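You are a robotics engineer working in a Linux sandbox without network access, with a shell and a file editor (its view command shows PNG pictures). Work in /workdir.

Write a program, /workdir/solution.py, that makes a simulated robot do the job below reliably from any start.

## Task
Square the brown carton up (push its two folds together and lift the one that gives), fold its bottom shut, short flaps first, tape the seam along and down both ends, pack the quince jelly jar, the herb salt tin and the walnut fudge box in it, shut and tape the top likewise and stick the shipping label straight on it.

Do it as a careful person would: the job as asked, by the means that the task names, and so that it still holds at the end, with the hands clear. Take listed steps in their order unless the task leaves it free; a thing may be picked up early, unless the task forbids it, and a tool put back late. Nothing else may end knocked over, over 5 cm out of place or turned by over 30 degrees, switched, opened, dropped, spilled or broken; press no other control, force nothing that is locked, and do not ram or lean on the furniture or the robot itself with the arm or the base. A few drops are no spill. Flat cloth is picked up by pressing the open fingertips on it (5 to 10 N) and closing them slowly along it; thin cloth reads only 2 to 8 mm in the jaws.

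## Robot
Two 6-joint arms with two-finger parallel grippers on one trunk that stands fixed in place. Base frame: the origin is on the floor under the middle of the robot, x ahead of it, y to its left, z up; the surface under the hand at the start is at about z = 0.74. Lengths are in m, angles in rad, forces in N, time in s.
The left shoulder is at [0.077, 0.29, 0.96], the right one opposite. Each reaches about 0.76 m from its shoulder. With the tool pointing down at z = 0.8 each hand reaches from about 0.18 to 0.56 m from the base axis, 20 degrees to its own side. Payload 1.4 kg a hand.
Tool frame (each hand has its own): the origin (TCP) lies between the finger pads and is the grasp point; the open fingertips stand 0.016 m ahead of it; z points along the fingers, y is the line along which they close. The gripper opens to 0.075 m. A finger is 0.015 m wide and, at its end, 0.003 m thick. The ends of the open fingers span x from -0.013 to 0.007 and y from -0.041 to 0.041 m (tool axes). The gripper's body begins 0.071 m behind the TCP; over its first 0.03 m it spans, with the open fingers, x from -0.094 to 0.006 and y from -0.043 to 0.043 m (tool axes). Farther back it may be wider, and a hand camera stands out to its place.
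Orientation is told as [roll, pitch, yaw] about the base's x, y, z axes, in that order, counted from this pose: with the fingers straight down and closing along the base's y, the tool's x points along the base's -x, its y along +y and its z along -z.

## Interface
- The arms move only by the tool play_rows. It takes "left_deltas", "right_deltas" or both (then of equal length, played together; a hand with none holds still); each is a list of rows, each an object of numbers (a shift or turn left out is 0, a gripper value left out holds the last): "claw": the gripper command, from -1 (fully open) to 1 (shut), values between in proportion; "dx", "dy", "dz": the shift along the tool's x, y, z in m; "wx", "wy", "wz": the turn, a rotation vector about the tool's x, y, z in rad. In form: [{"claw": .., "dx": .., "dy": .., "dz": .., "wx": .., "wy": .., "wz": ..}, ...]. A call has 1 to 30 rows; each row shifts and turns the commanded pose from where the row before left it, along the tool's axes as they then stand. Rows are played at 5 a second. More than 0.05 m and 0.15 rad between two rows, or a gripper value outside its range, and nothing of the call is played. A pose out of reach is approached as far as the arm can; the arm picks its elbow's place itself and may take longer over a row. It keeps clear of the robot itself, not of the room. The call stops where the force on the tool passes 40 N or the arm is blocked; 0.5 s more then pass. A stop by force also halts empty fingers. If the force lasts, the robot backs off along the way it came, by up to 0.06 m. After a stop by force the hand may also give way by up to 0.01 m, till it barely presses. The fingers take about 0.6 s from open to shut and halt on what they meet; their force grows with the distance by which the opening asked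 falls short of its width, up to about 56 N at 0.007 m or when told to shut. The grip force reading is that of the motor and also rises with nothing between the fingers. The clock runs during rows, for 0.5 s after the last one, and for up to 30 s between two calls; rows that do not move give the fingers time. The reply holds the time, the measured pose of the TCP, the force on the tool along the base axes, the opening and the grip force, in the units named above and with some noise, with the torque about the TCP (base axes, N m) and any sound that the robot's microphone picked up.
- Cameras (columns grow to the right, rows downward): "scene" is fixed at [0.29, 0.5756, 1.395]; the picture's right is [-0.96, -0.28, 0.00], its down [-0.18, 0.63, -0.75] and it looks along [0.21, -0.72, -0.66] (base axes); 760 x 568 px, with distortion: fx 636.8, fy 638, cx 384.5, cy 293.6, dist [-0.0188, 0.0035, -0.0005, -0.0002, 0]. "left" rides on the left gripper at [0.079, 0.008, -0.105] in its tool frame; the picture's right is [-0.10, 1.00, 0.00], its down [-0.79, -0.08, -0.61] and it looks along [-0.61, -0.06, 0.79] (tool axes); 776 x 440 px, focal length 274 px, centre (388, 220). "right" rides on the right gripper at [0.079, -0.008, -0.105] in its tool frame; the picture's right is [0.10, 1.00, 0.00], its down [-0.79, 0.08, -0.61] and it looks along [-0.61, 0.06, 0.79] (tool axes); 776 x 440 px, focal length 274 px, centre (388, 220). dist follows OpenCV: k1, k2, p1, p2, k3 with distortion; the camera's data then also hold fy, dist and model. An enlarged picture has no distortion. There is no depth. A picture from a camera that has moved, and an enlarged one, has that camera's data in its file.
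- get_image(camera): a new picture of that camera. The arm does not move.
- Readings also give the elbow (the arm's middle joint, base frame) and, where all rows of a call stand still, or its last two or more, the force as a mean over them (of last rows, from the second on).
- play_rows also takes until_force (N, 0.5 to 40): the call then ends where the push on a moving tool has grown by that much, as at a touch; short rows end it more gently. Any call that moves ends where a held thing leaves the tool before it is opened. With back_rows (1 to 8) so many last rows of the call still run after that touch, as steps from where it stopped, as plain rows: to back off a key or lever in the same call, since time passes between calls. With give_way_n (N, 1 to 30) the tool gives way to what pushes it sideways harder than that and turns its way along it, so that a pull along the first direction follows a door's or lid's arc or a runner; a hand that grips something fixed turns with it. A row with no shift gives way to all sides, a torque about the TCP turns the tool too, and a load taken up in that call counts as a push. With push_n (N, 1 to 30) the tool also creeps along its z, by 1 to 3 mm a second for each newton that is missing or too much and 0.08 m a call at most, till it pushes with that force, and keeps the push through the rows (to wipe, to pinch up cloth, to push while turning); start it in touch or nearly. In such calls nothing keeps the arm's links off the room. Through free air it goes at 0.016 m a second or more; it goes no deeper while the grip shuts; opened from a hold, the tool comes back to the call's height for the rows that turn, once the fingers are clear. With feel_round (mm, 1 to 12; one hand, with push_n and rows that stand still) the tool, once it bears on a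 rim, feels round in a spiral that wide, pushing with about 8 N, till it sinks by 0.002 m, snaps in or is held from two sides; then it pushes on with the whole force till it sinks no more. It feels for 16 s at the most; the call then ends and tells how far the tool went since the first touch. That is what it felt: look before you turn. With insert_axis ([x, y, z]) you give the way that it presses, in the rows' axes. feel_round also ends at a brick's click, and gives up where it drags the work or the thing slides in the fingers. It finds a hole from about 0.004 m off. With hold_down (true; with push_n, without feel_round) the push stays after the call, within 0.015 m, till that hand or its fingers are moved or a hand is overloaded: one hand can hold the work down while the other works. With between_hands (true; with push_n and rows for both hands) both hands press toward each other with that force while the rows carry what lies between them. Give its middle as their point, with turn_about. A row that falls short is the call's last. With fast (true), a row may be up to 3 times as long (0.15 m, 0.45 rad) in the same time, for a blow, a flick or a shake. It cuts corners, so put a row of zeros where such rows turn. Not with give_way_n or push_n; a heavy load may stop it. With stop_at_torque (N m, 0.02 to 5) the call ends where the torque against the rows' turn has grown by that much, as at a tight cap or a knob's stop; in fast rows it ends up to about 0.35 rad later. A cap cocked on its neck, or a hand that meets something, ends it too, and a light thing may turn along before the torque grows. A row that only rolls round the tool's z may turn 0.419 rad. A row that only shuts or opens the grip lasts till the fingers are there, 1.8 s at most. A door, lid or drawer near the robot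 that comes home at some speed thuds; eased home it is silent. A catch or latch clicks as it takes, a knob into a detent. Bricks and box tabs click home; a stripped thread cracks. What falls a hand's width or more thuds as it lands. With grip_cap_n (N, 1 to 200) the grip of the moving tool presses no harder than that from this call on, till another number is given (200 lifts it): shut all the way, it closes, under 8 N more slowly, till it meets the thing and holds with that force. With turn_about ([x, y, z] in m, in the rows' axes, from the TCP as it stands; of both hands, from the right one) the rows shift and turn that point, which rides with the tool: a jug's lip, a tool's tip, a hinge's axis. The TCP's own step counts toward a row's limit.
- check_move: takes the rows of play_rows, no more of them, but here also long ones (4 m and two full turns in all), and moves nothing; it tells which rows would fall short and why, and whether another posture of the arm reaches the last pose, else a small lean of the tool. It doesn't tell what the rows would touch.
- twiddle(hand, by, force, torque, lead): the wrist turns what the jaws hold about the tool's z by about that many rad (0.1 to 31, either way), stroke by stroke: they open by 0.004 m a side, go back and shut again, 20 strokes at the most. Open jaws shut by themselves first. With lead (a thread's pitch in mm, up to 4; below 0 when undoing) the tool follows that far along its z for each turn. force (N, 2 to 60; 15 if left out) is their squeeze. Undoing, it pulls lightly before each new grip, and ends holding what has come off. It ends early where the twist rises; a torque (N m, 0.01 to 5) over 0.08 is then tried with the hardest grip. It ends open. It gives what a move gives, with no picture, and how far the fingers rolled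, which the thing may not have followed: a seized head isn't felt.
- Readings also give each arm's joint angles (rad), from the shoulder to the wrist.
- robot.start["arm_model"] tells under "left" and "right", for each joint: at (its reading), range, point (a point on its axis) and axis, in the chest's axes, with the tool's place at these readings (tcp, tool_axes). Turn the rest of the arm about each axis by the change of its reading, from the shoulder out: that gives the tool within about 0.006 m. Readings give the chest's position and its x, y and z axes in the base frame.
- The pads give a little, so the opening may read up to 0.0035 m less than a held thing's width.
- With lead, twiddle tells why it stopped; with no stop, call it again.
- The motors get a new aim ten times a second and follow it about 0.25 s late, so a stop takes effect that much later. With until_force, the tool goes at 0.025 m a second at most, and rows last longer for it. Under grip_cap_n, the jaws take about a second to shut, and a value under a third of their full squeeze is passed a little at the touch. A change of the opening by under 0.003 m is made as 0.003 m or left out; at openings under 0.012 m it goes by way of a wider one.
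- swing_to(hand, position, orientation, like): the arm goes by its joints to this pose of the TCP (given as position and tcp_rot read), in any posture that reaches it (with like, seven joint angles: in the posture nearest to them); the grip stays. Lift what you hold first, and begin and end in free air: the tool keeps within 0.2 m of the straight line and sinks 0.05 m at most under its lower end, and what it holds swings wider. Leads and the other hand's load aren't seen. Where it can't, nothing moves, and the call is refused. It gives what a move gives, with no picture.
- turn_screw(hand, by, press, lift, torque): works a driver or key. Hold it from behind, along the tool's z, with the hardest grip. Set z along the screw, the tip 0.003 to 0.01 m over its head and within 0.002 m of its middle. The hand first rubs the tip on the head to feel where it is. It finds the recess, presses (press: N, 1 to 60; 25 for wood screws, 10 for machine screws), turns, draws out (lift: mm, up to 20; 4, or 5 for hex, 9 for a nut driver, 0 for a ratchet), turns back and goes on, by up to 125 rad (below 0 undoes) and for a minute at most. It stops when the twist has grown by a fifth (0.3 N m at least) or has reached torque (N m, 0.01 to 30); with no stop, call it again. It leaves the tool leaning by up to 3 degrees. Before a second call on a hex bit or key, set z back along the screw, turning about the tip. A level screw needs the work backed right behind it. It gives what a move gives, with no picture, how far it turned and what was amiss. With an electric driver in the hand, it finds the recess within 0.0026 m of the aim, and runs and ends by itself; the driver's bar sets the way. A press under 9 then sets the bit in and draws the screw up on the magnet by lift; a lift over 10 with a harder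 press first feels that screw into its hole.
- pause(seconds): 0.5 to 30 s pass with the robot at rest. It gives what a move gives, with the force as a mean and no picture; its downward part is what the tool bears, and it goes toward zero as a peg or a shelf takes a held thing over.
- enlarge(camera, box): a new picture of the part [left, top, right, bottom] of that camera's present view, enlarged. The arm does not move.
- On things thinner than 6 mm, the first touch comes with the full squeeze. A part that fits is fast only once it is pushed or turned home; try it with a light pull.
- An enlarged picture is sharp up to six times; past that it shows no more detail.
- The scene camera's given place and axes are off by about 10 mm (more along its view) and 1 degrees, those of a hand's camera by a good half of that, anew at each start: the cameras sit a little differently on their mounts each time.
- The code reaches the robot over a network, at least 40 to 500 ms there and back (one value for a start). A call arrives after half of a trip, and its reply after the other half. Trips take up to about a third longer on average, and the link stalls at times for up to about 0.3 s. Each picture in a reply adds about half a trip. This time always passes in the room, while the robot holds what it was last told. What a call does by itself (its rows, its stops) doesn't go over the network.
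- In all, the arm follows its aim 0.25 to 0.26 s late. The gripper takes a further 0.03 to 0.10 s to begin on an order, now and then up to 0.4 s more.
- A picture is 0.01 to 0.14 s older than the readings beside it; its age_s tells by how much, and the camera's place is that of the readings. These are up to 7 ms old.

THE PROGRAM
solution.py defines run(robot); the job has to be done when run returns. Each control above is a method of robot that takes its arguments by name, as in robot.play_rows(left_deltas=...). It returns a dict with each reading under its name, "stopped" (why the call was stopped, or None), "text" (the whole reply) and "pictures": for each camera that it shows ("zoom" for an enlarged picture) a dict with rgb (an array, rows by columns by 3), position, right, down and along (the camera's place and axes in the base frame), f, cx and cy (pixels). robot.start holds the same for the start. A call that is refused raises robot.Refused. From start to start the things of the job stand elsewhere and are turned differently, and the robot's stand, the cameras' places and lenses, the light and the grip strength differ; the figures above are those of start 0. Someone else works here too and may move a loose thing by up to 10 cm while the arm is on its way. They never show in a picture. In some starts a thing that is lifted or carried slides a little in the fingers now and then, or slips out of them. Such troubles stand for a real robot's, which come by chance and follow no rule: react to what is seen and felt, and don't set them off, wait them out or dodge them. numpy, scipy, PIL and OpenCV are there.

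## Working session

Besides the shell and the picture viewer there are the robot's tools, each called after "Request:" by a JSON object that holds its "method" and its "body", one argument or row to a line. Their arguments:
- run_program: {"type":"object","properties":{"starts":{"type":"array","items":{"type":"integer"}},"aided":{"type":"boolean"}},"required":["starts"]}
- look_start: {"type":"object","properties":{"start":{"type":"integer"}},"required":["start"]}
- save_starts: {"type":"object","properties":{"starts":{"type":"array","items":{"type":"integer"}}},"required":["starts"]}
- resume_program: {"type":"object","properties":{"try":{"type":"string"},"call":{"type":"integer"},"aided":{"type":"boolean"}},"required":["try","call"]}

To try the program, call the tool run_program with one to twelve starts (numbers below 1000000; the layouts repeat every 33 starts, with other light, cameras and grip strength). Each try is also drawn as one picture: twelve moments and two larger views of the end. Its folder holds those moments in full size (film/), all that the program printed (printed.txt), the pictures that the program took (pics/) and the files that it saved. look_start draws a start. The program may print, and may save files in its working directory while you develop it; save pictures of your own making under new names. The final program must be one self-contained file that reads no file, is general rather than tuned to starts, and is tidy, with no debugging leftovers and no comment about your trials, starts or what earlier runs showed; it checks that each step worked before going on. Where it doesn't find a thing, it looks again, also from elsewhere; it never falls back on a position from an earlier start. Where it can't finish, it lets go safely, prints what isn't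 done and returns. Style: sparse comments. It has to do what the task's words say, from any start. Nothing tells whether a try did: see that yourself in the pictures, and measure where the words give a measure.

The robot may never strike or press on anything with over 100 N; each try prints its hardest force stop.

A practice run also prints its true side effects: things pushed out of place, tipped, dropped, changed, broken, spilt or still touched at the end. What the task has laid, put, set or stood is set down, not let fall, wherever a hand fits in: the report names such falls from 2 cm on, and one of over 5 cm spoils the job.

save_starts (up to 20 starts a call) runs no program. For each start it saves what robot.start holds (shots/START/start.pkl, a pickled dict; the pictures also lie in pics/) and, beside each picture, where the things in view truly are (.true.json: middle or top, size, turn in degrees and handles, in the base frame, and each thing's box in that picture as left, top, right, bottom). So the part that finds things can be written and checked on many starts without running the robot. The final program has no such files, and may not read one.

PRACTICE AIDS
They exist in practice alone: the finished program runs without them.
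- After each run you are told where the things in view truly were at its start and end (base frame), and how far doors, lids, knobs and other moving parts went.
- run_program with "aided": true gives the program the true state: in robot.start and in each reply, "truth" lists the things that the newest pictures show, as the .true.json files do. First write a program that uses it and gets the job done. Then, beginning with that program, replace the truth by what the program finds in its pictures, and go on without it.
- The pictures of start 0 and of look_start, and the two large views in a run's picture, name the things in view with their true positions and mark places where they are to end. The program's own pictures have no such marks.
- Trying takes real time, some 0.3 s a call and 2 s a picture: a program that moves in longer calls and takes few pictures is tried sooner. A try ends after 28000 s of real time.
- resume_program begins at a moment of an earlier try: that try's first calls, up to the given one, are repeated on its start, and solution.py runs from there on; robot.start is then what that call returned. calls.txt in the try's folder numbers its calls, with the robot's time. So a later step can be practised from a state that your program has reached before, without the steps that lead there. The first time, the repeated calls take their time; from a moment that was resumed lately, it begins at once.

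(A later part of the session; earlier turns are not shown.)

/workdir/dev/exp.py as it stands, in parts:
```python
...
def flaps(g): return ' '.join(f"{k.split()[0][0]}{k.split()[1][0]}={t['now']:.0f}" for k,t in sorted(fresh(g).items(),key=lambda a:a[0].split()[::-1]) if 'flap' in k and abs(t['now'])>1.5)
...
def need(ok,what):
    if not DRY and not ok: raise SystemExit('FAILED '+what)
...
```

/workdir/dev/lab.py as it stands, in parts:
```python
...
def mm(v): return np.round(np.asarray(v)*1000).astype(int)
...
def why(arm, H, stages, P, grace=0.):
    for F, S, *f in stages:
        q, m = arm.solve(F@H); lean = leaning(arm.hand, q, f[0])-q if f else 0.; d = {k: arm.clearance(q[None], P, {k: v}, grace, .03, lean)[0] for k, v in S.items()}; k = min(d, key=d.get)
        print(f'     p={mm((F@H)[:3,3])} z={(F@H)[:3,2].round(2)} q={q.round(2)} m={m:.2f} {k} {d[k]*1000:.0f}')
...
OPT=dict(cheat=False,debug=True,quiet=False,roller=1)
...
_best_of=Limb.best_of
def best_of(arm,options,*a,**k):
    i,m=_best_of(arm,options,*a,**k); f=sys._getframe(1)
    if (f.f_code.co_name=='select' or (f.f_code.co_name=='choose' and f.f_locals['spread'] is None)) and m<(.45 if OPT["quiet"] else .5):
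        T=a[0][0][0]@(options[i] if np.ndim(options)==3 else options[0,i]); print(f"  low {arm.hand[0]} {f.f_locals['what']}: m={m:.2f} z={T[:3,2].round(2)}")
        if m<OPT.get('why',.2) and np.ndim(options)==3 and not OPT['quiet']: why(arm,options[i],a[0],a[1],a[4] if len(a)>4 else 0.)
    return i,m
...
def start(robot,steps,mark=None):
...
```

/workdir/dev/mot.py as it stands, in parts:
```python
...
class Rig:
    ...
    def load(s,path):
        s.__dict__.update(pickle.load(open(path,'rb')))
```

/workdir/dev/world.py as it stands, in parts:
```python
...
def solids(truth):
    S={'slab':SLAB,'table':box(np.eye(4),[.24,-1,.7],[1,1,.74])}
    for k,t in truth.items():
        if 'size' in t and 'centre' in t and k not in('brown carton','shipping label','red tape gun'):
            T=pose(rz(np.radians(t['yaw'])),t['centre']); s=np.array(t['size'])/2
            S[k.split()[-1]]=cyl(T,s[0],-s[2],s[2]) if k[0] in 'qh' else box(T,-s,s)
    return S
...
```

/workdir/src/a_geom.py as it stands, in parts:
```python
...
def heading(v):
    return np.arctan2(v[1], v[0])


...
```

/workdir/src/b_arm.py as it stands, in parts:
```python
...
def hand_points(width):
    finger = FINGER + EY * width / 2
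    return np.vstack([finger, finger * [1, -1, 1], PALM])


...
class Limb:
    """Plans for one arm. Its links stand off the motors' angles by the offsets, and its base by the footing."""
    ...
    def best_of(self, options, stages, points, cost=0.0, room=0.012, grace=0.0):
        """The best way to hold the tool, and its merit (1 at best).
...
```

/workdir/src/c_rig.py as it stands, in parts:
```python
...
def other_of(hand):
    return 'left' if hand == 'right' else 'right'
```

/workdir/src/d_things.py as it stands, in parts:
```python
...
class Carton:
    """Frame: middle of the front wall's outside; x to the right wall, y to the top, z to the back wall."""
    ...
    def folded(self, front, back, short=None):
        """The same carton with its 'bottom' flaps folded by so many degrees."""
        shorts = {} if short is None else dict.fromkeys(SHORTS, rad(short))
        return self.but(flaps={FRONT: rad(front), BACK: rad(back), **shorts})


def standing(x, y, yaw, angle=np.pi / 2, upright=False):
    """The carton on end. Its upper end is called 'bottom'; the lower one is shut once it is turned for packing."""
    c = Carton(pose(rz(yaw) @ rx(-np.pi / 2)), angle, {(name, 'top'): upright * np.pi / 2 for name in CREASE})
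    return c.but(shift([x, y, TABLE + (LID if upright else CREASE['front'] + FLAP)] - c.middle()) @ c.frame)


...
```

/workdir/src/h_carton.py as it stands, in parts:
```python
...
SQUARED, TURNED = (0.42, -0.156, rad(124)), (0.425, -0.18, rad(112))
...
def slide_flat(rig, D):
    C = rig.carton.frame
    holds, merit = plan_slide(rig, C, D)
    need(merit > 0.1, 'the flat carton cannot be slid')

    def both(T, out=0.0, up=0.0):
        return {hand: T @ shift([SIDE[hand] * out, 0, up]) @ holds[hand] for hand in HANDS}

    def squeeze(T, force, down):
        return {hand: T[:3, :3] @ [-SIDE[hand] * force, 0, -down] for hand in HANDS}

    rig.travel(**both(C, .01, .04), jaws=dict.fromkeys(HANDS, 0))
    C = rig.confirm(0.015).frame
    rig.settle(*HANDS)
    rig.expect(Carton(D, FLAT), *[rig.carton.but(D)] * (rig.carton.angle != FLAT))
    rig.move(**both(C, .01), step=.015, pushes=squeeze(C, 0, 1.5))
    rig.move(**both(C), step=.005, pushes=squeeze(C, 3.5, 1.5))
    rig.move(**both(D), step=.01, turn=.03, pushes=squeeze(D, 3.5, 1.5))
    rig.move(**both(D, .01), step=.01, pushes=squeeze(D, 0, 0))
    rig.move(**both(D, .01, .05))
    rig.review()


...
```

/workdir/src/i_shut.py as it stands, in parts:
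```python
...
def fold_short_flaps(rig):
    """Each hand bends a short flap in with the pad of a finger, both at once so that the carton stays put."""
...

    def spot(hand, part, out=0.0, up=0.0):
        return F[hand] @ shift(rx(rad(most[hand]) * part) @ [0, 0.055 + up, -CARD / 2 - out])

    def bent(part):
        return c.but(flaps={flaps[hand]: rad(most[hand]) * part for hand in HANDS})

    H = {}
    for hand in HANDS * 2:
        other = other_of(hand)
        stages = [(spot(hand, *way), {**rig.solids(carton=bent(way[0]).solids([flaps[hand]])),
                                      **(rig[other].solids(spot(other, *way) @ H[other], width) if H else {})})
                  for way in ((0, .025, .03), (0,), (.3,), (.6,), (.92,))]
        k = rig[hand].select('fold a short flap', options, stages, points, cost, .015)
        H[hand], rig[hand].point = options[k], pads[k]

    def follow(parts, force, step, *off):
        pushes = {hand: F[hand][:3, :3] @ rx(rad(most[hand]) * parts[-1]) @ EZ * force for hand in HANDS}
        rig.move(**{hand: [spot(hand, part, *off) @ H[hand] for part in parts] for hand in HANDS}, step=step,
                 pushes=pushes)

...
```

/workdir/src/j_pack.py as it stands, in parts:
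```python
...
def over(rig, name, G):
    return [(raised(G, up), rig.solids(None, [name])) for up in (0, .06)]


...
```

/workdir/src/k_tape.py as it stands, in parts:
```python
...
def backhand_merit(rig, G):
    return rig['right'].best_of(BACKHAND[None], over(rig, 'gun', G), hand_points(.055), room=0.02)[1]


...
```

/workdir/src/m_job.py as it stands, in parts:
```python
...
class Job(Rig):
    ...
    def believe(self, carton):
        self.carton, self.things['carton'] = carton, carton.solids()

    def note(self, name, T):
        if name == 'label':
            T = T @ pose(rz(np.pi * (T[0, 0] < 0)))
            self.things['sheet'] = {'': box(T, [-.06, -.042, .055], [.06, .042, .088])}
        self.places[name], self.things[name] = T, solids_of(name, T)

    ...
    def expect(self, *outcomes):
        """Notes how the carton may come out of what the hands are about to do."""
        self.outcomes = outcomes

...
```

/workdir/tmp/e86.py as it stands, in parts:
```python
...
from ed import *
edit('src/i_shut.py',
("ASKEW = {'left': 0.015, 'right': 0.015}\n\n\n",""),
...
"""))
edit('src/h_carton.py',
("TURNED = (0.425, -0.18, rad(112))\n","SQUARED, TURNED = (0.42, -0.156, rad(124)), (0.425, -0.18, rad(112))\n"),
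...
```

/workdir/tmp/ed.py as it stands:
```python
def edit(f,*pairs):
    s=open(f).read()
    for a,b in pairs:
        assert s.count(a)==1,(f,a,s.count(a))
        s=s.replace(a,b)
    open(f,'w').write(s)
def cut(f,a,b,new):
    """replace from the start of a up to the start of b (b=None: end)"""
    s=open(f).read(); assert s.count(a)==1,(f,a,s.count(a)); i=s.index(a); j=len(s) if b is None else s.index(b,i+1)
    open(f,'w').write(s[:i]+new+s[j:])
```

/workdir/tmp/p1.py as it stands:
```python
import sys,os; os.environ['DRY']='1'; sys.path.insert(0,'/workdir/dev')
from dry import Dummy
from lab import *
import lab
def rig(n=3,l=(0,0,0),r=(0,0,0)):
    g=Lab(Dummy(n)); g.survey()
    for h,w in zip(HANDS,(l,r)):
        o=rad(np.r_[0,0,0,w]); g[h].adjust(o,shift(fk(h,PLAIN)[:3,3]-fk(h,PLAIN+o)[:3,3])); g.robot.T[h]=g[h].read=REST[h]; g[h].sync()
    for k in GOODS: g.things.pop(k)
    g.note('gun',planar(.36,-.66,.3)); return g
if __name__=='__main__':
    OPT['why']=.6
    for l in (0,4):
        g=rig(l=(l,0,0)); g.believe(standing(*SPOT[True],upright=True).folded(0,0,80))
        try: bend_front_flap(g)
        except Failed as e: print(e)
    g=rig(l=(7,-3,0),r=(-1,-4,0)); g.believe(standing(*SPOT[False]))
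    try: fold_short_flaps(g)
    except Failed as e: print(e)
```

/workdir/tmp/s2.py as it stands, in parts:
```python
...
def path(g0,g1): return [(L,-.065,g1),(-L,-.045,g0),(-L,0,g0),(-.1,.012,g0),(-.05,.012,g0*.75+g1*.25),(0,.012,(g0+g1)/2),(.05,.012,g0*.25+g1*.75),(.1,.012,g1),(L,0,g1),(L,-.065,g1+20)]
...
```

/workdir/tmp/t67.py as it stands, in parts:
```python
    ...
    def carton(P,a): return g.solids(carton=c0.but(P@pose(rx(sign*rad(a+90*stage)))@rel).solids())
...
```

```bash
cd /workdir; python - <<'E'
import sys; sys.path.insert(0,'tmp')
from ed import *
edit('src/h_carton.py',("    rig.expect(Carton(D, FLAT), *[rig.carton.but(D)] * (rig.carton.angle != FLAT))\n","    rig.expect(*(Carton(D, angle) for angle in sorted({FLAT, rig.carton.angle})))\n"))
E
export SKIP="low l square,low r fold,low l bend,gun[ 360 -660]30,low r take the gun"; time SEED=1 python tmp/dall.py "range(11)" 2>&1 | cut -c1-300
```

```text
0 (21s,752s): off [ 2 -2] [0 3]; gun[ 360 -660]10; box[390   0]; jar[410 -20]; tin[410 -20]; CLOSE sweep 275 {'l:sheet ': 1}
1 (22s,748s): off [ 3 -1] [-7 -1]; gun[ 360 -660]10; box[310 -20]; jar[310 -20]; tin[310 -20]
2 (22s,738s): off [-4 -1] [-1 -1]; box[330 100]; jar[310 -20]; tin[310 -20]
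3 (22s,768s): off [-5  2] [-2  1]; gun[ 360 -660]20; jar[530 180]; box[330 -20]; jar[330 -20]; tin[330 -20]
4 (25s,797s): off [0 0] [0 2]; gun[ 380 -700]10; jar[550 100]; box[370 180]; slide[12  1]-10; box[370 -20]; jar[370 -20]; tin[370 -20]
5 (36s,772s): off [0 0] [4 0]; gun[ 400 -660]10; jar[430 260]; slide[23  7]-20; CLOSE turn_over 324 {'l:box ': 2}; box[430  20]; jar[430   0]; tin[430   0]
6 (21s,755s): off [-1  2] [3 1]; gun[ 360 -640]10; jar[430 320]; box[350 -20]; jar[350 -20]; tin[350 -20]; CLOSE sweep 275 {'l:sheet ': 2}
7 (4s,105s): off [ 7 -3] [-1 -4]; gun[ 360 -660]20; jar[430  60]; CLOSE square_up 271 {'arms': 3}; [49 105s] HITCH the right hand finds no way to fold a short flap; EXC e "/workdir/src/m_job.py", line 153, in persist; rig.debug('HITCH ' + reason); ~~~~~~~~~^^^^^^^^^^^^^^^^^^^; File "/workdir/dev/lab
8 (24s,770s): off [-5  1] [-2  2]; gun[ 380 -620]30; jar[370 340]; box[330 -20]; jar[330 -20]; tin[330 -20]; CLOSE stick_label 92 {'l:told right arm 12': 0}; CLOSE stick_label 93 {'l:told right arm 12': 1}
9 (21s,747s): off [-5  1] [ 0 -1]; gun[ 360 -660]20; box[370 -20]; jar[370 -20]; tin[370 -20]
10 (25s,738s): off [ 0 -2] [4 0]; gun[ 380 -660]30; jar[330 220]; slide[37 -3]-10; low l fold a short flap: m=0.39; jar[310 -20]; tin[310 -20]
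11 (32s,783s): off [-3  0] [-4  1]; gun[ 360 -660]10; jar[330 260]; slide[36 35]-10; low l take the box: m=0.18; CLOSE pick_up 26 {'l:slab': 2}; CLOSE pick_up 28 {'l:slab': 2}; box[310 -20]; jar[310 -20]; tin[310 -20]
12 (23s,763s): off [ 1 -2] [-2 -2]; gun[ 360 -660]10; box[330 120]; box[350 -20]; jar[350 -20]; tin[350 -20]
13 (22s,731s): off [-7  2] [3 1]; box[310 -20]; jar[310 -20]; tin[310 -20]
14 (22s,755s): off [4 2] [3 1]; gun[ 360 -660]10; jar[410 260]; box[330 -20]; jar[330 -20]; tin[330 -20]
15 (23s,782s): off [4 0] [-7  0]; gun[ 360 -660]10; box[370 180]; jar[550 240]; box[330 -20]; jar[330 -20]; tin[330 -20]; CLOSE follow 36 {'arms': 3}; CLOSE follow 36 {'arms': 4}
16 (21s,731s): off [-7  0] [ 4 -2]; gun[ 360 -660]40; box[350 -40]; jar[370 -20]; tin[370 -20]; CLOSE sweep 275 {'l:sheet ': 0}
17 (26s,778s): off [6 0] [0 0]; gun[ 380 -660]10; jar[550 220]; slide[ 0 30]0; box[370 -20]; jar[370 -20]; tin[370 -20]
18 (22s,762s): off [-7  1] [2 1]; gun[ 380 -680]10; jar[330 180]; box[310 -20]; jar[310 -20]; tin[310 -20]; CLOSE sweep 275 {'l:sheet ': 2}
19 (23s,750s): off [-1  0] [-3 -1]; box[350 -20]; jar[350 -20]; tin[350 -20]
20 (22s,736s): off [-3  3] [ 1 -2]; gun[ 380 -660]10; box[310 -20]; jar[310 -20]; tin[310 -20]
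21 (25s,770s): off [-4  3] [-6 -2]; gun[ 360 -640]30; jar[410 200]; box[330 -20]; jar[330 -20]; tin[330 -20]
22 (32s,799s): off [ 4 -2] [1 0]; gun[ 380 -660]10; box[390 220]; jar[550 220]; slide[-14  35]-10; box[390   0]; jar[390 -20]; tin[390 -20]
23 (22s,758s): off [1 2] [ 5 -1]; gun[ 360 -660]20; jar[510 260]; box[390   0]; jar[390 -20]; tin[390 -20]
24 (3s,0s): off [-5  1] [-7  0]; [0 0s] HITCH the right hand finds no way to take the gun; EXC   File "/workdir/src/m_job.py", line 153, in persist; rig.debug('HITCH ' + reason); ~~~~~~~~~^^^^^^^^^^^^^^^^^^^; File "/workdir/dev/lab.py", line 138, in debug; if tag.startswith('HITCH'): print(f'[{s.n} 
25 (26s,781s): off [-2 -2] [-5  1]; gun[ 360 -660]10; jar[530 260]; slide[-14   5]-10; box[350 -20]; jar[350 -20]; tin[350 -20]
26 (22s,757s): off [ 4 -2] [ 3 -1]; gun[ 360 -660]20; jar[530 300]; box[310 -20]; jar[310 -20]; tin[310 -20]
27 (22s,750s): off [-2 -3] [-1  1]; gun[ 360 -640]40; low l fold a short flap: m=0.45; box[370 -20]; jar[370 -20]; tin[370 -20]
28 (24s,776s): off [2 3] [ 1 -1]; gun[ 380 -660]10; jar[550 220]; slide[12  3]-10; box[390   0]; jar[390 -20]; tin[390 -20]
29 (24s,745s): off [-1  1] [1 0]; gun[ 380 -660]10; box[330 -40]; jar[350 -20]; tin[350 -20]
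30 (32s,786s): off [1 0] [-7 -1]; gun[ 360 -660]20; jar[410 280]; slide[12 32]-10; box[330 -20]; jar[330 -20]; tin[330 -20]; CLOSE follow 36 {'arms': 3}; CLOSE follow 36 {'arms': 4}
31 (23s,751s): off [-2  4] [-6  0]; gun[ 360 -660]10; box[330 100]; jar[350 -20]; tin[350 -20]
32 (23s,768s): off [-1  2] [ 5 -1]; gun[ 360 -660]10; box[390 120]; box[390   0]; jar[390 -20]; tin[390 -20]
real	6m23.472s
user	12m27.356s
sys	0m1.505s
```

```bash
cd /workdir; cat > tmp/p3.py <<'E'
import sys; sys.path.insert(0,'tmp')
from p1 import *
OPT['why']=.6
class Stop(Exception): pass
def stop(*a,**k): raise Stop
for l,r in eval(sys.argv[1]):
    g=rig(l=l,r=r); g.believe(standing(*SQUARED,rad(88)).folded(-6,-6)); g.travel=stop
    try: fold_short_flaps(g)
    except (Stop,Failed) as e: print(e)
E
sed -i 's/m<(.45 if OPT\["quiet"\] else .5)/m<(.45 if OPT["quiet"] else OPT.get("low",.5))/' dev/lab.py; sed -i "s/^OPT\['why'\]=.6/OPT['why']=OPT['low']=.99/" tmp/p3.py; python tmp/p3.py "[((7,-3,0),(-1,-4,0))]" | cut -c1-150 | head -12;  python tmp/p3.py "[((4,0,0),(-7,0,0))]" | cut -c1-150 | tail -13
```

```text
  low l fold a short flap: m=0.79 z=[ 0.39 -0.09 -0.91]
     p=[ 344  -63 1020] z=[ 0.39 -0.09 -0.91] q=[0.98 0.43 1.13 1.26 1.85 1.57] m=0.27 table 30
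     p=[358 -84 990] z=[ 0.39 -0.09 -0.91] q=[0.98 0.52 1.12 1.19 1.85 1.57] m=0.35 table 30
     p=[ 379 -115  977] z=[ 0.39 -0.09 -0.91] q=[0.98 0.71 0.87 1.25 1.85 1.57] m=0.25 table 30
     p=[ 390 -131  943] z=[ 0.39 -0.09 -0.91] q=[0.98 0.79 0.87 1.17 1.85 1.57] m=0.26 carton ('front', 'bottom') 19
     p=[ 384 -122  902] z=[ 0.39 -0.09 -0.91] q=[0.98 0.72 1.15 0.96 1.85 1.57] m=0.49 carton right 12
  low r fold a short flap: m=0.26 z=[ 0.29  0.51 -0.81]
     p=[ 474 -262 1019] z=[ 0.29  0.51 -0.81] q=[-0.05  0.45  1.17  1.2   1.01 -0.46] m=0.32 table 30
     p=[ 460 -242  989] z=[ 0.29  0.51 -0.81] q=[-0.    0.36  1.42  1.01  1.03 -0.41] m=0.50 table 30
     p=[ 439 -211  977] z=[ 0.29  0.51 -0.81] q=[ 0.08  0.27  1.59  0.88  1.06 -0.32] m=0.63 table 30
     p=[ 428 -195  942] z=[ 0.29  0.51 -0.81] q=[ 0.13  0.25  1.76  0.71  1.08 -0.27] m=0.80 told left arm 11 5
     p=[ 434 -204  901] z=[ 0.29  0.51 -0.81] q=[ 0.1   0.31  1.85  0.58  1.07 -0.3 ] m=0.94 carton ('back', 'bottom') 5
  low l fold a short flap: m=0.79 z=[ 0.39 -0.09 -0.91]
     p=[ 344  -63 1020] z=[ 0.39 -0.09 -0.91] q=[0.94 0.42 1.16 1.23 1.84 1.53] m=0.30 table 30
     p=[358 -84 990] z=[ 0.39 -0.09 -0.91] q=[0.94 0.51 1.15 1.16 1.84 1.53] m=0.38 table 30
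     p=[ 379 -115  977] z=[ 0.39 -0.09 -0.91] q=[0.94 0.7  0.9  1.22 1.84 1.54] m=0.28 table 30
     p=[ 390 -131  943] z=[ 0.39 -0.09 -0.91] q=[0.95 0.78 0.9  1.14 1.84 1.54] m=0.28 right arm 14 13
     p=[ 384 -122  902] z=[ 0.39 -0.09 -0.91] q=[0.94 0.72 1.17 0.93 1.84 1.54] m=0.52 carton right 12
  low r fold a short flap: m=0.39 z=[ 0.34  0.44 -0.83]
     p=[ 473 -261 1018] z=[ 0.34  0.44 -0.83] q=[-0.04  0.5   1.1   1.17  1.1  -0.48] m=0.25 table 30
     p=[ 459 -240  988] z=[ 0.34  0.44 -0.83] q=[ 0.01  0.41  1.36  0.98  1.12 -0.43] m=0.43 table 30
     p=[ 438 -209  975] z=[ 0.34  0.44 -0.83] q=[ 0.09  0.32  1.53  0.86  1.15 -0.35] m=0.56 table 30
     p=[ 427 -193  940] z=[ 0.34  0.44 -0.83] q=[ 0.13  0.3   1.7   0.69  1.17 -0.31] m=0.72 left arm 13 12
     p=[ 433 -202  900] z=[ 0.34  0.44 -0.83] q=[ 0.11  0.36  1.79  0.56  1.16 -0.33] m=0.86 carton ('back', 'bottom') 6
```

```bash
cd /workdir; python - <<'E'
import sys; sys.path.insert(0,'tmp')
from ed import *
cut('src/i_shut.py',"    H = {}\n    for hand in HANDS * 2:","    def follow(","""    H, halfway = {}, {'halfway': box(c.lid(), [-.01, -.2, 0], [0, .2, .3])}
    for turn, hand in enumerate(HANDS * 2):
        other = other_of(hand)
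        stages = [(spot(hand, *way), {**rig.solids(carton=bent(way[0]).solids([flaps[hand]])),
                                      **(rig[other].solids(spot(other, *way) @ H[other], width) if H else halfway)})
                  for way in ((0, .025, .03), (0,), (.3,), (.6,), (.92,))]
        k, merit = rig[hand].best_of(options, stages, points, cost, .015)
        need(merit > 0.1 or turn < 2, f'the {hand} hand finds no way to fold a short flap')
        H[hand], rig[hand].point = options[k], pads[k]

""")
E
cat > tmp/p2.py <<'E'
import sys; sys.path.insert(0,'tmp')
from p1 import *
offs=[((0,0,0),(0,0,0)),((7,-3,0),(-1,-4,0)),((4,0,0),(-7,0,0)),((-8,-3,-1),(-2,0,1)),((-5,3,3),(5,3,-3)),((5,3,-4),(5,-2,4))]
out=[]
def bo(arm,options,stages,*a):
    k,m=lab._best_of(arm,options,stages,*a); out.append((arm.hand,m,(stages[0][0]@options[k])[:3,2])); return k,m
Limb.best_of=bo
class Stop(Exception): pass
def stop(*a,**k): raise Stop
for up,spot in eval(sys.argv[1]):
    t=''
    for l,r in offs:
        g=rig(l=l,r=r); g.believe(standing(spot[0],spot[1],rad(spot[2]),rad(92 if up else 87.5),up).folded(*([0,0] if up else [-6,-4]))); g.travel=stop; out.clear()
        try: fold_short_flaps(g)
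        except (Stop,Failed): pass
        t+=' | '+' '.join(f'{m:.2f}' for h,m,z in out[2:])+f' ({out[2][2][0]:.1f},{out[2][2][1]:.1f})'
    print(up,spot,t)
E
python tmp/p2.py "[(False,s) for s in ((.413,-.16,121),(.42,-.156,124),(.4,-.17,116),(.435,-.17,132),(.43,-.14,130))]+[(True,(.485,-.203,133)),(True,(.495,-.21,136))]"
```

```text
False (0.413, -0.16, 121)  | 0.77 0.57 (0.4,-0.1) | 0.64 0.23 (0.4,-0.1) | 0.47 0.42 (0.4,-0.1) | 0.46 0.57 (0.4,-0.2) | 0.61 0.57 (0.4,-0.1) | 0.77 0.50 (0.4,-0.1)
False (0.42, -0.156, 124)  | 0.72 0.57 (0.4,-0.1) | 0.52 0.26 (0.4,-0.1) | 0.77 0.42 (0.4,-0.1) | 0.46 0.56 (0.4,-0.2) | 0.53 0.57 (0.4,-0.1) | 0.77 0.45 (0.4,-0.1)
False (0.4, -0.17, 116)  | 0.46 0.63 (0.4,-0.2) | 0.53 0.27 (0.4,-0.1) | 0.47 0.51 (0.4,-0.1) | 0.46 0.57 (0.4,-0.2) | 0.46 0.64 (0.4,-0.2) | 0.73 0.50 (0.4,-0.1)
False (0.435, -0.17, 132)  | 0.46 0.42 (0.5,-0.1) | 0.46 0.29 (0.5,-0.1) | 0.46 0.41 (0.5,-0.1) | 0.14 0.42 (0.3,-0.3) | 0.46 0.52 (0.5,-0.1) | 0.46 0.51 (0.5,-0.1)
False (0.43, -0.14, 130)  | 0.46 0.56 (0.5,-0.1) | 0.66 0.36 (0.4,-0.1) | 0.77 0.41 (0.4,-0.1) | 0.46 0.48 (0.5,-0.1) | 0.43 0.42 (0.4,-0.1) | 0.77 0.44 (0.4,-0.1)
True (0.485, -0.203, 133)  | 0.56 0.41 (0.5,-0.2) | 0.70 0.41 (0.6,-0.1) | 0.79 0.41 (0.6,-0.1) | 0.56 0.55 (0.6,-0.2) | 0.53 0.63 (0.5,-0.2) | 0.78 0.63 (0.6,-0.1)
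True (0.495, -0.21, 136)  | 0.56 0.51 (0.6,-0.2) | 0.56 0.34 (0.6,-0.2) | 0.55 0.40 (0.5,-0.1) | 0.34 0.41 (0.6,-0.2) | 0.56 0.55 (0.6,-0.2) | 0.56 0.43 (0.5,-0.1)
```

```bash
cd /workdir; cat > tmp/p4.py <<'E'
import sys; sys.path.insert(0,'tmp')
from p1 import *
Ls=pickle.load(open('/workdir/dev/layouts.pkl','rb'))
for n in range(33):
    L=Ls[n]; g=rig(n); g.note('gun',L['gun']); G=L['gun']
    k,m=lab._best_of(g['right'],FOREHANDS,over(g,'gun',G),hand_points(.055)); b=backhand_merit(g,G)
    print(n,'gun',mm(G[:2,3]),deg(heading(G[:3,0])).round(),f'{m:.2f} {b:.2f}','carton',mm(L['carton'][:2,3]),deg(heading(L['carton'][:3,0])).round(),'table',deg(heading(L['table'][0][:3,0])).round(),'label',mm(L['label'][:2,3]),deg(heading(L['label'][:3,0])).round())
    if n==24: why(g['right'],FOREHANDS[k],over(g,'gun',G),hand_points(.055))
E
python tmp/p4.py | cut -c1-150
```

```text
0 gun [ 503 -435] 12.0 0.94 -1.18 carton [514 -99] -78.0 table 0.0 label [607 147] 11.0
1 gun [ 386 -400] 1.0 0.94 -1.66 carton [445 -71] -110.0 table 0.0 label [533 115] 19.0
2 gun [ 550 -515] 16.0 0.91 -0.58 carton [ 441 -183] -95.0 table 0.0 label [550  42] 8.0
3 gun [ 464 -540] 0.0 0.94 -1.06 carton [ 445 -167] -90.0 table 0.0 label [559  50] 0.0
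4 gun [ 452 -558] -2.0 0.94 -1.01 carton [ 491 -227] -78.0 table 0.0 label [554 -35] 2.0
5 gun [ 552 -523] 23.0 0.88 -0.05 carton [ 521 -193] -63.0 table 0.0 label [624 106] -12.0
6 gun [ 499 -386] 0.0 0.94 -2.53 carton [522 -22] -118.0 table 0.0 label [625 173] -14.0
7 gun [ 451 -540] -1.0 0.94 -1.07 carton [ 436 -164] -112.0 table 0.0 label [548  61] -16.0
8 gun [ 462 -364] 0.0 0.94 -2.62 carton [474   5] -108.0 table 0.0 label [598 188] 17.0
9 gun [ 448 -431] -2.0 0.94 -2.03 carton [ 469 -104] -73.0 table 0.0 label [557 213] -37.0
10 gun [ 379 -465] 0.0 0.94 -0.95 carton [ 390 -141] -98.0 table 0.0 label [543 110] -20.0
11 gun [ 445 -483] -1.0 0.94 -1.42 carton [ 408 -154] -63.0 table 0.0 label [539 139] -2.0
12 gun [ 435 -510] -3.0 0.94 -1.33 carton [ 474 -157] -88.0 table 0.0 label [566  74] -14.0
13 gun [ 465 -524] 9.0 0.94 -0.52 carton [ 440 -147] -117.0 table 0.0 label [547  43] 9.0
14 gun [ 456 -439] -15.0 0.94 -3.04 carton [438 -75] -79.0 table 0.0 label [593 167] -9.0
15 gun [ 466 -494] 0.0 0.94 -1.40 carton [ 488 -129] -116.0 table 0.0 label [616  69] -8.0
16 gun [ 503 -570] 0.0 0.94 -1.12 carton [ 504 -198] -99.0 table 0.0 label [553  39] -19.0
17 gun [ 504 -549] 0.0 0.94 -1.25 carton [ 475 -179] -75.0 table 0.0 label [570  93] 9.0
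18 gun [ 427 -513] -1.0 0.94 -1.07 carton [ 413 -213] -83.0 table 0.0 label [496  36] -21.0
19 gun [ 520 -380] -2.0 0.94 -2.80 carton [467 -61] -87.0 table 0.0 label [564 147] 9.0
20 gun [ 486 -477] 4.0 0.94 -1.36 carton [427 -97] -85.0 table 0.0 label [553 185] -28.0
21 gun [ 456 -350] 11.0 0.94 -1.83 carton [419 -21] -63.0 table 0.0 label [565 207] 3.0
22 gun [ 536 -450] 5.0 0.94 -1.75 carton [ 478 -128] -61.0 table 0.0 label [612  91] -29.0
23 gun [ 552 -487] -1.0 0.94 -1.97 carton [ 543 -111] -108.0 table 0.0 label [681 127] -32.0
24 gun [ 295 -372] -51.0 -0.78 -0.88 carton [ 422 -152] -168.0 table -43.0 label [685 -24] -66.0
     p=[ 244 -336  768] z=[ 0.11 -0.13 -0.98] q=[-0.24  0.11  2.68  0.21  1.68  0.64] m=0.37 slab -9
     p=[ 244 -336  828] z=[ 0.11 -0.13 -0.98] q=[-0.24 -0.13  2.57  0.56  1.68  0.64] m=0.48 slab 23
25 gun [ 525 -452] 7.0 0.94 -1.50 carton [446 -51] -60.0 table 0.0 label [598 132] 37.0
26 gun [ 435 -429] 0.0 0.94 -1.77 carton [454 -63] -114.0 table 0.0 label [574 174] -13.0
27 gun [ 524 -386] 1.0 0.94 -2.54 carton [496 -17] -90.0 table 0.0 label [609 200] 0.0
28 gun [ 458 -500] 3.0 0.94 -1.11 carton [ 502 -115] -70.0 table 0.0 label [566  78] 10.0
29 gun [ 527 -527] 5.0 0.94 -1.12 carton [ 485 -181] -96.0 table 0.0 label [546 116] 2.0
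30 gun [ 543 -461] 18.0 0.94 -0.74 carton [ 446 -157] -74.0 table 0.0 label [630 141] -21.0
31 gun [ 443 -567] 5.0 0.94 -0.40 carton [ 505 -193] -108.0 table 0.0 label [560  26] -8.0
32 gun [ 502 -483] 3.0 0.94 -1.47 carton [ 522 -169] -85.0 table 0.0 label [646  14] -14.0
```

```bash
cd /workdir; export SKIP="low l square,low r fold,low l bend,gun[ 360 -660]30,low r take the gun"; SEED=1 python tmp/dall.py "range(11)" 7 15 2>&1 | cut -c1-300; cat > solution.py <<'E'
import sys; sys.path.insert(0,'/workdir/dev')
from lab import *
def run(robot): start(robot,range(11))
E
python -c "import solution"; df -h /workdir | tail -1; du -sh runs
```

```text
7 (25s,762s): off [ 7 -3] [-1 -4]; gun[ 360 -660]20; jar[430  60]; CLOSE square_up 271 {'arms': 3}; CLOSE follow 37 {'arms': 3}; box[310 -20]; jar[310 -20]; tin[310 -20]; CLOSE follow 37 {'arms': 4}
15 (25s,782s): off [4 0] [-7  0]; gun[ 360 -660]10; box[370 180]; jar[550 240]; box[330 -20]; jar[330 -20]; tin[330 -20]; CLOSE follow 37 {'arms': 3}; CLOSE follow 37 {'arms': 4}
/dev/vda        252G  8.5G   73G  11% /
6.8G	runs
```

```bash
cd /workdir; cat solution.py; ls runs | tail -15; wc -l src/*.py; cat tmp/f.sh; cat tmp/build.py
```

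```text
import sys; sys.path.insert(0,'/workdir/dev')
from lab import *
def run(robot): start(robot,range(11))
082_start4
082_start6
082_start8
082_start9
083_start34
083_start38
083_start44
083_start46
083_start47
083_start48
083_start49
083_start54
083_start55
083_start58
084_start38
   162 src/a_geom.py
   292 src/b_arm.py
   302 src/c_rig.py
   100 src/d_things.py
   175 src/e_camera.py
   151 src/f_survey.py
   143 src/g_seeing.py
   371 src/h_carton.py
   148 src/i_shut.py
   137 src/j_pack.py
   164 src/k_tape.py
   106 src/l_label.py
   260 src/m_job.py
  2511 total
#!/bin/bash
# filtered printed.txt: f.sh RUN [cols]
grep -v "^   [0-9]" /workdir/runs/$1/log.txt | grep -v "TEXT.*rip$" | grep -v "^     p=" | grep -v "^  low" | sed 's/ up=-1.00//; s/bb=90 fb=90 lb=90 rb=90/shut/; s/rot=\[[^]]*\] //' | cut -c1-${2:-200}
"""builds the self-contained solution: python tmp/build.py [out]"""
import glob,re,sys,ast
src=[open(f).read().strip('\n') for f in sorted(glob.glob('/workdir/src/[a-z]_*.py'))]
text='\n\n\n'.join(src)+'\n'
lines=[l for l in text.split('\n') if not re.match(r'\s*(rig|self)\.(debug\w*|mark)\(',l)]
text='\n'.join(lines)
ast.parse(text)
for k,l in enumerate(lines):
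    if len(l)>120: print('long',k+1,len(l),l.strip()[:70])
    if re.search('debug|mark\(',l): print('left',k+1,l)
open(sys.argv[1] if len(sys.argv)>1 else '/workdir/solution.py','w').write(text)
print(len(lines),'lines')
```

Request:
{"method": "run_program", "body": {
  "starts": [33,35,36,37,39,40,41,42,43,45,50,51],
  "aided": true
}}

```text
start 33: the program ran to its end; ended at 1096 s after 591 calls; force stops 0; side effects: none; picture: runs/085_start33/film.png
truly, at the start (base frame, m): brown carton middle [0.514, -0.099, 0.742], turned -78.0 degrees; quince jelly jar middle [0.47, 0.096, 0.777], turned -117.0 degrees; brown carton inside top [0.468, -0.109, 0.816], turned -78.0 degrees; herb salt tin middle [0.494, 0.234, 0.77], turned -77.0 degrees; walnut fudge box middle [0.373, 0.19, 0.758], turned 99.0 degrees; shipping label middle [0.607, 0.147, 0.815], turned -79.0 degrees; brown carton left bottom flap middle [0.423, -0.085, 0.748], turned to 0.0 degrees (shut 90.0, open 0.0); brown carton front bottom flap middle [0.426, -0.118, 0.742], turned to 0.0 degrees (shut 90.0, open 0.0); brown carton back bottom flap middle [0.457, -0.259, 0.751], turned to 0.0 degrees (shut 90.0, open 0.0); brown carton left wall middle [0.507, -0.067, 0.748], turned to 2.0 degrees (shut 90.0, open 0.0); brown carton right bottom flap middle [0.467, -0.29, 0.744], turned to -0.0 degrees (shut 90.0, open 0.0); brown carton back wall middle [0.545, -0.24, 0.751], turned to 178.0 degrees (shut 90.0, open 0.0); brown carton right wall middle [0.552, -0.272, 0.744], turned to 2.0 degrees (shut 90.0, open 0.0); brown carton left top flap middle [0.592, -0.049, 0.748], turned to 0.0 degrees (shut 90.0, open 0.0); brown carton front top flap middle [0.602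, -0.08, 0.742], turned to 0.0 degrees (shut 90.0, open 0.0); brown carton back top flap middle [0.633, -0.221, 0.751], turned to 0.0 degrees (shut 90.0, open 0.0)
truly, at the end (base frame, m): brown carton middle [0.433, -0.255, 0.795], turned 132.0 degrees; shipping label middle [0.461, -0.23, 0.85], turned -138.0 degrees; brown carton front top flap middle [0.46, -0.23, 0.848], turned to 90.3 degrees (shut 90.0, open 0.0); brown carton right top flap middle [0.44, -0.151, 0.844], turned to 89.9 degrees (shut 90.0, open 0.0); brown carton right wall middle [0.415, -0.124, 0.795], turned to 88.1 degrees (shut 90.0, open 0.0); brown carton back top flap middle [0.513, -0.177, 0.848], turned to 90.2 degrees (shut 90.0, open 0.0); brown carton left top flap middle [0.533, -0.256, 0.844], turned to 89.9 degrees (shut 90.0, open 0.0); brown carton front bottom flap middle [0.46, -0.23, 0.742], turned to 90.0 degrees (shut 90.0, open 0.0); brown carton back wall middle [0.54, -0.152, 0.795], turned to 91.9 degrees (shut 90.0, open 0.0); brown carton left wall middle [0.558, -0.282, 0.795], turned to 88.1 degrees (shut 90.0, open 0.0)
truly, parts that move: brown carton left bottom flap turns from 90 (shut) to 0 (open) degrees: 0 at the start, 0 to 140 on the way, 89.8 at the end; brown carton front bottom flap turns from 90 (shut) to 0 (open) degrees: 0 at the start, -17 to 90.3 on the way, 90 at the end; brown carton back bottom flap turns from 90 (shut) to 0 (open) degrees: 0 at the start, -16.9 to 90.3 on the way, 90 at the end; brown carton left wall turns from 90 (shut) to 0 (open) degrees: 2 at the start, 2 to 135 on the way, 88.1 at the end; brown carton right bottom flap turns from 90 (shut) to 0 (open) degrees: -0 at the start, -0 to 142.8 on the way, 89.7 at the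 end; brown carton back wall turns from 90 (shut) to 0 (open) degrees: 178 at the start, 45 to 178 on the way, 91.9 at the end; brown carton right wall turns from 90 (shut) to 0 (open) degrees: 2 at the start, 2 to 135 on the way, 88.1 at the end; brown carton left top flap turns from 90 (shut) to 0 (open) degrees: 0 at the start, -1.1 to 146.7 on the way, 89.9 at the end

start 35: the program ran to its end; ended at 914 s after 611 calls; force stops 1, the hardest at 40 N; side effects: none; picture: runs/085_start35/film.png
truly, at the start (base frame, m): brown carton middle [0.441, -0.183, 0.742], turned -95.0 degrees; quince jelly jar middle [0.452, 0.032, 0.777], turned -88.0 degrees; brown carton inside top [0.394, -0.178, 0.816], turned -95.0 degrees; herb salt tin middle [0.469, 0.134, 0.77], turned -97.0 degrees; walnut fudge box middle [0.365, 0.072, 0.758], turned -101.0 degrees; shipping label middle [0.55, 0.042, 0.815], turned -82.0 degrees; brown carton back bottom flap middle [0.337, -0.319, 0.751], turned to 0.0 degrees (shut 90.0, open 0.0); brown carton front bottom flap middle [0.351, -0.174, 0.742], turned to 0.0 degrees (shut 90.0, open 0.0); brown carton left bottom flap middle [0.358, -0.142, 0.748], turned to 0.0 degrees (shut 90.0, open 0.0); brown carton back wall middle [0.427, -0.327, 0.751], turned to 178.0 degrees (shut 90.0, open 0.0); brown carton left wall middle [0.444, -0.15, 0.748], turned to 2.0 degrees (shut 90.0, open 0.0); brown carton back top flap middle [0.517, -0.335, 0.751], turned to 0.0 degrees (shut 90.0, open 0.0); brown carton front top flap middle [0.53, -0.191, 0.742], turned to 0.0 degrees (shut 90.0, open 0.0); brown carton left top flap middle [0.529, -0.158, 0.748], turned to 0.0 degrees (shut 90.0, open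 0.0); red tape gun middle [0.524, -0.533, 0.769], turned 16.0 degrees; label stand middle [0.579, 0.047, 0.777], turned -82.0 degrees
truly, at the end (base frame, m): brown carton middle [0.433, -0.253, 0.795], turned 132.0 degrees; quince jelly jar middle [0.456, -0.223, 0.783], turned 106.0 degrees; walnut fudge box middle [0.511, -0.177, 0.765], turned -47.0 degrees; shipping label middle [0.55, 0.042, 0.815], turned -82.0 degrees; brown carton front top flap middle [0.454, -0.233, 0.87], turned to 53.2 degrees (shut 90.0, open 0.0); brown carton right top flap middle [0.439, -0.148, 0.845], turned to 88.6 degrees (shut 90.0, open 0.0); brown carton back top flap middle [0.517, -0.168, 0.87], turned to 53.0 degrees (shut 90.0, open 0.0); brown carton right wall middle [0.413, -0.121, 0.795], turned to 87.7 degrees (shut 90.0, open 0.0); brown carton left top flap middle [0.532, -0.253, 0.845], turned to 88.7 degrees (shut 90.0, open 0.0); brown carton back wall middle [0.538, -0.148, 0.795], turned to 92.3 degrees (shut 90.0, open 0.0); brown carton left wall middle [0.558, -0.279, 0.795], turned to 87.7 degrees (shut 90.0, open 0.0)
truly, parts that move: brown carton back bottom flap turns from 90 (shut) to 0 (open) degrees: 0 at the start, -23 to 90.4 on the way, 90 at the end; brown carton front bottom flap turns from 90 (shut) to 0 (open) degrees: 0 at the start, -11.4 to 90.3 on the way, 90 at the end; brown carton left bottom flap turns from 90 (shut) to 0 (open) degrees: 0 at the start, -0.5 to 142 on the way, 89.7 at the end; brown carton back wall turns from 90 (shut) to 0 (open) degrees: 178 at the start, 45 to 178 on the way, 92.3 at the end; brown carton left wall turns from 90 (shut) to 0 (open) degrees: 2 at the start, 2 to 135 on the way, 87.7 at the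 end; brown carton back top flap turns from 90 (shut) to 0 (open) degrees: 0 at the start, -0.2 to 90.3 on the way, 53 at the end; brown carton front top flap turns from 90 (shut) to 0 (open) degrees: 0 at the start, -1.4 to 90.3 on the way, 53.2 at the end; brown carton left top flap turns from 90 (shut) to 0 (open) degrees: 0 at the start, -1.3 to 148 on the way, 88.7 at the end

start 36: the program ran to its end; ended at 266 s after 123 calls; force stops 0; side effects: none; picture: runs/085_start36/film.png
truly, at the start (base frame, m): brown carton middle [0.445, -0.167, 0.742], turned -90.0 degrees; quince jelly jar middle [0.446, 0.01, 0.777], turned -90.0 degrees; brown carton inside top [0.398, -0.167, 0.816], turned -90.0 degrees; herb salt tin middle [0.446, 0.11, 0.77], turned -90.0 degrees; walnut fudge box middle [0.317, 0.093, 0.758], turned 64.0 degrees; shipping label middle [0.559, 0.05, 0.815], turned -90.0 degrees; brown carton left bottom flap middle [0.359, -0.135, 0.748], turned to 0.0 degrees (shut 90.0, open 0.0); brown carton front bottom flap middle [0.355, -0.167, 0.742], turned to 0.0 degrees (shut 90.0, open 0.0); brown carton left wall middle [0.445, -0.135, 0.748], turned to 2.0 degrees (shut 90.0, open 0.0); brown carton back bottom flap middle [0.355, -0.312, 0.751], turned to 0.0 degrees (shut 90.0, open 0.0); brown carton right bottom flap middle [0.359, -0.345, 0.744], turned to -0.0 degrees (shut 90.0, open 0.0); brown carton back wall middle [0.445, -0.312, 0.751], turned to 178.0 degrees (shut 90.0, open 0.0); brown carton left top flap middle [0.532, -0.135, 0.748], turned to 0.0 degrees (shut 90.0, open 0.0); brown carton front top flap middle [0.536, -0.167, 0.742], turned to 0.0 degrees (shut 90.0, open 0.0); brown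 carton right wall middle [0.445, -0.345, 0.744], turned to 2.0 degrees (shut 90.0, open 0.0); brown carton back top flap middle [0.535, -0.312, 0.751], turned to 0.0 degrees (shut 90.0, open 0.0)
truly, at the end (base frame, m): brown carton middle [0.479, -0.065, 0.754], turned -97.0 degrees; quince jelly jar middle [0.532, 0.182, 0.777], turned -94.0 degrees; brown carton inside top [0.432, -0.069, 0.828], turned -97.0 degrees; herb salt tin middle [0.446, 0.11, 0.77], turned -90.0 degrees; walnut fudge box middle [0.317, 0.093, 0.758], turned 64.0 degrees; shipping label middle [0.559, 0.05, 0.815], turned -90.0 degrees; brown carton back bottom flap middle [0.373, -0.199, 0.77], turned to 0.0 degrees (shut 90.0, open 0.0); brown carton right bottom flap middle [0.373, -0.231, 0.748], turned to 0.6 degrees (shut 90.0, open 0.0); brown carton back wall middle [0.463, -0.209, 0.77], turned to 168.6 degrees (shut 90.0, open 0.0); brown carton right wall middle [0.459, -0.241, 0.747], turned to 11.4 degrees (shut 90.0, open 0.0); brown carton front bottom flap middle [0.39, -0.055, 0.755], turned to 0.8 degrees (shut 90.0, open 0.0); brown carton left bottom flap middle [0.397, -0.024, 0.777], turned to -1.0 degrees (shut 90.0, open 0.0); brown carton back top flap middle [0.552, -0.22, 0.77], turned to 0.0 degrees (shut 90.0, open 0.0)
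truly, parts that move: brown carton left bottom flap turns from 90 (shut) to 0 (open) degrees: 0 at the start, -1.3 to 0 on the way, -1 at the end; brown carton front bottom flap turns from 90 (shut) to 0 (open) degrees: 0 at the start, 0 to 0.9 on the way, 0.8 at the end; brown carton left wall turns from 90 (shut) to 0 (open) degrees: 2 at the start, 2 to 42.5 on the way, 11.4 at the end; brown carton back bottom flap turns from 90 (shut) to 0 (open) degrees: 0 at the start, 0 to 1.1 on the way, 0 at the end; brown carton right bottom flap turns from 90 (shut) to 0 (open) degrees: -0 at the start, -1.3 to 0.6 on the way, 0.6 at the end; brown carton back wall turns from 90 (shut) to 0 (open) degrees: 178 at the start, 137.5 to 178 on the way, 168.6 at the end; brown carton left top flap turns from 90 (shut) to 0 (open) degrees: 0 at the start, 0 to 2.4 on the way, 0.1 at the end; brown carton front top flap turns from 90 (shut) to 0 (open) degrees: 0 at the start, 0 to 0.2 on the way, 0.2 at the end

start 37: the program ran to its end; ended at 1081 s after 669 calls; force stops 0; side effects: none; picture: runs/085_start37/film.png
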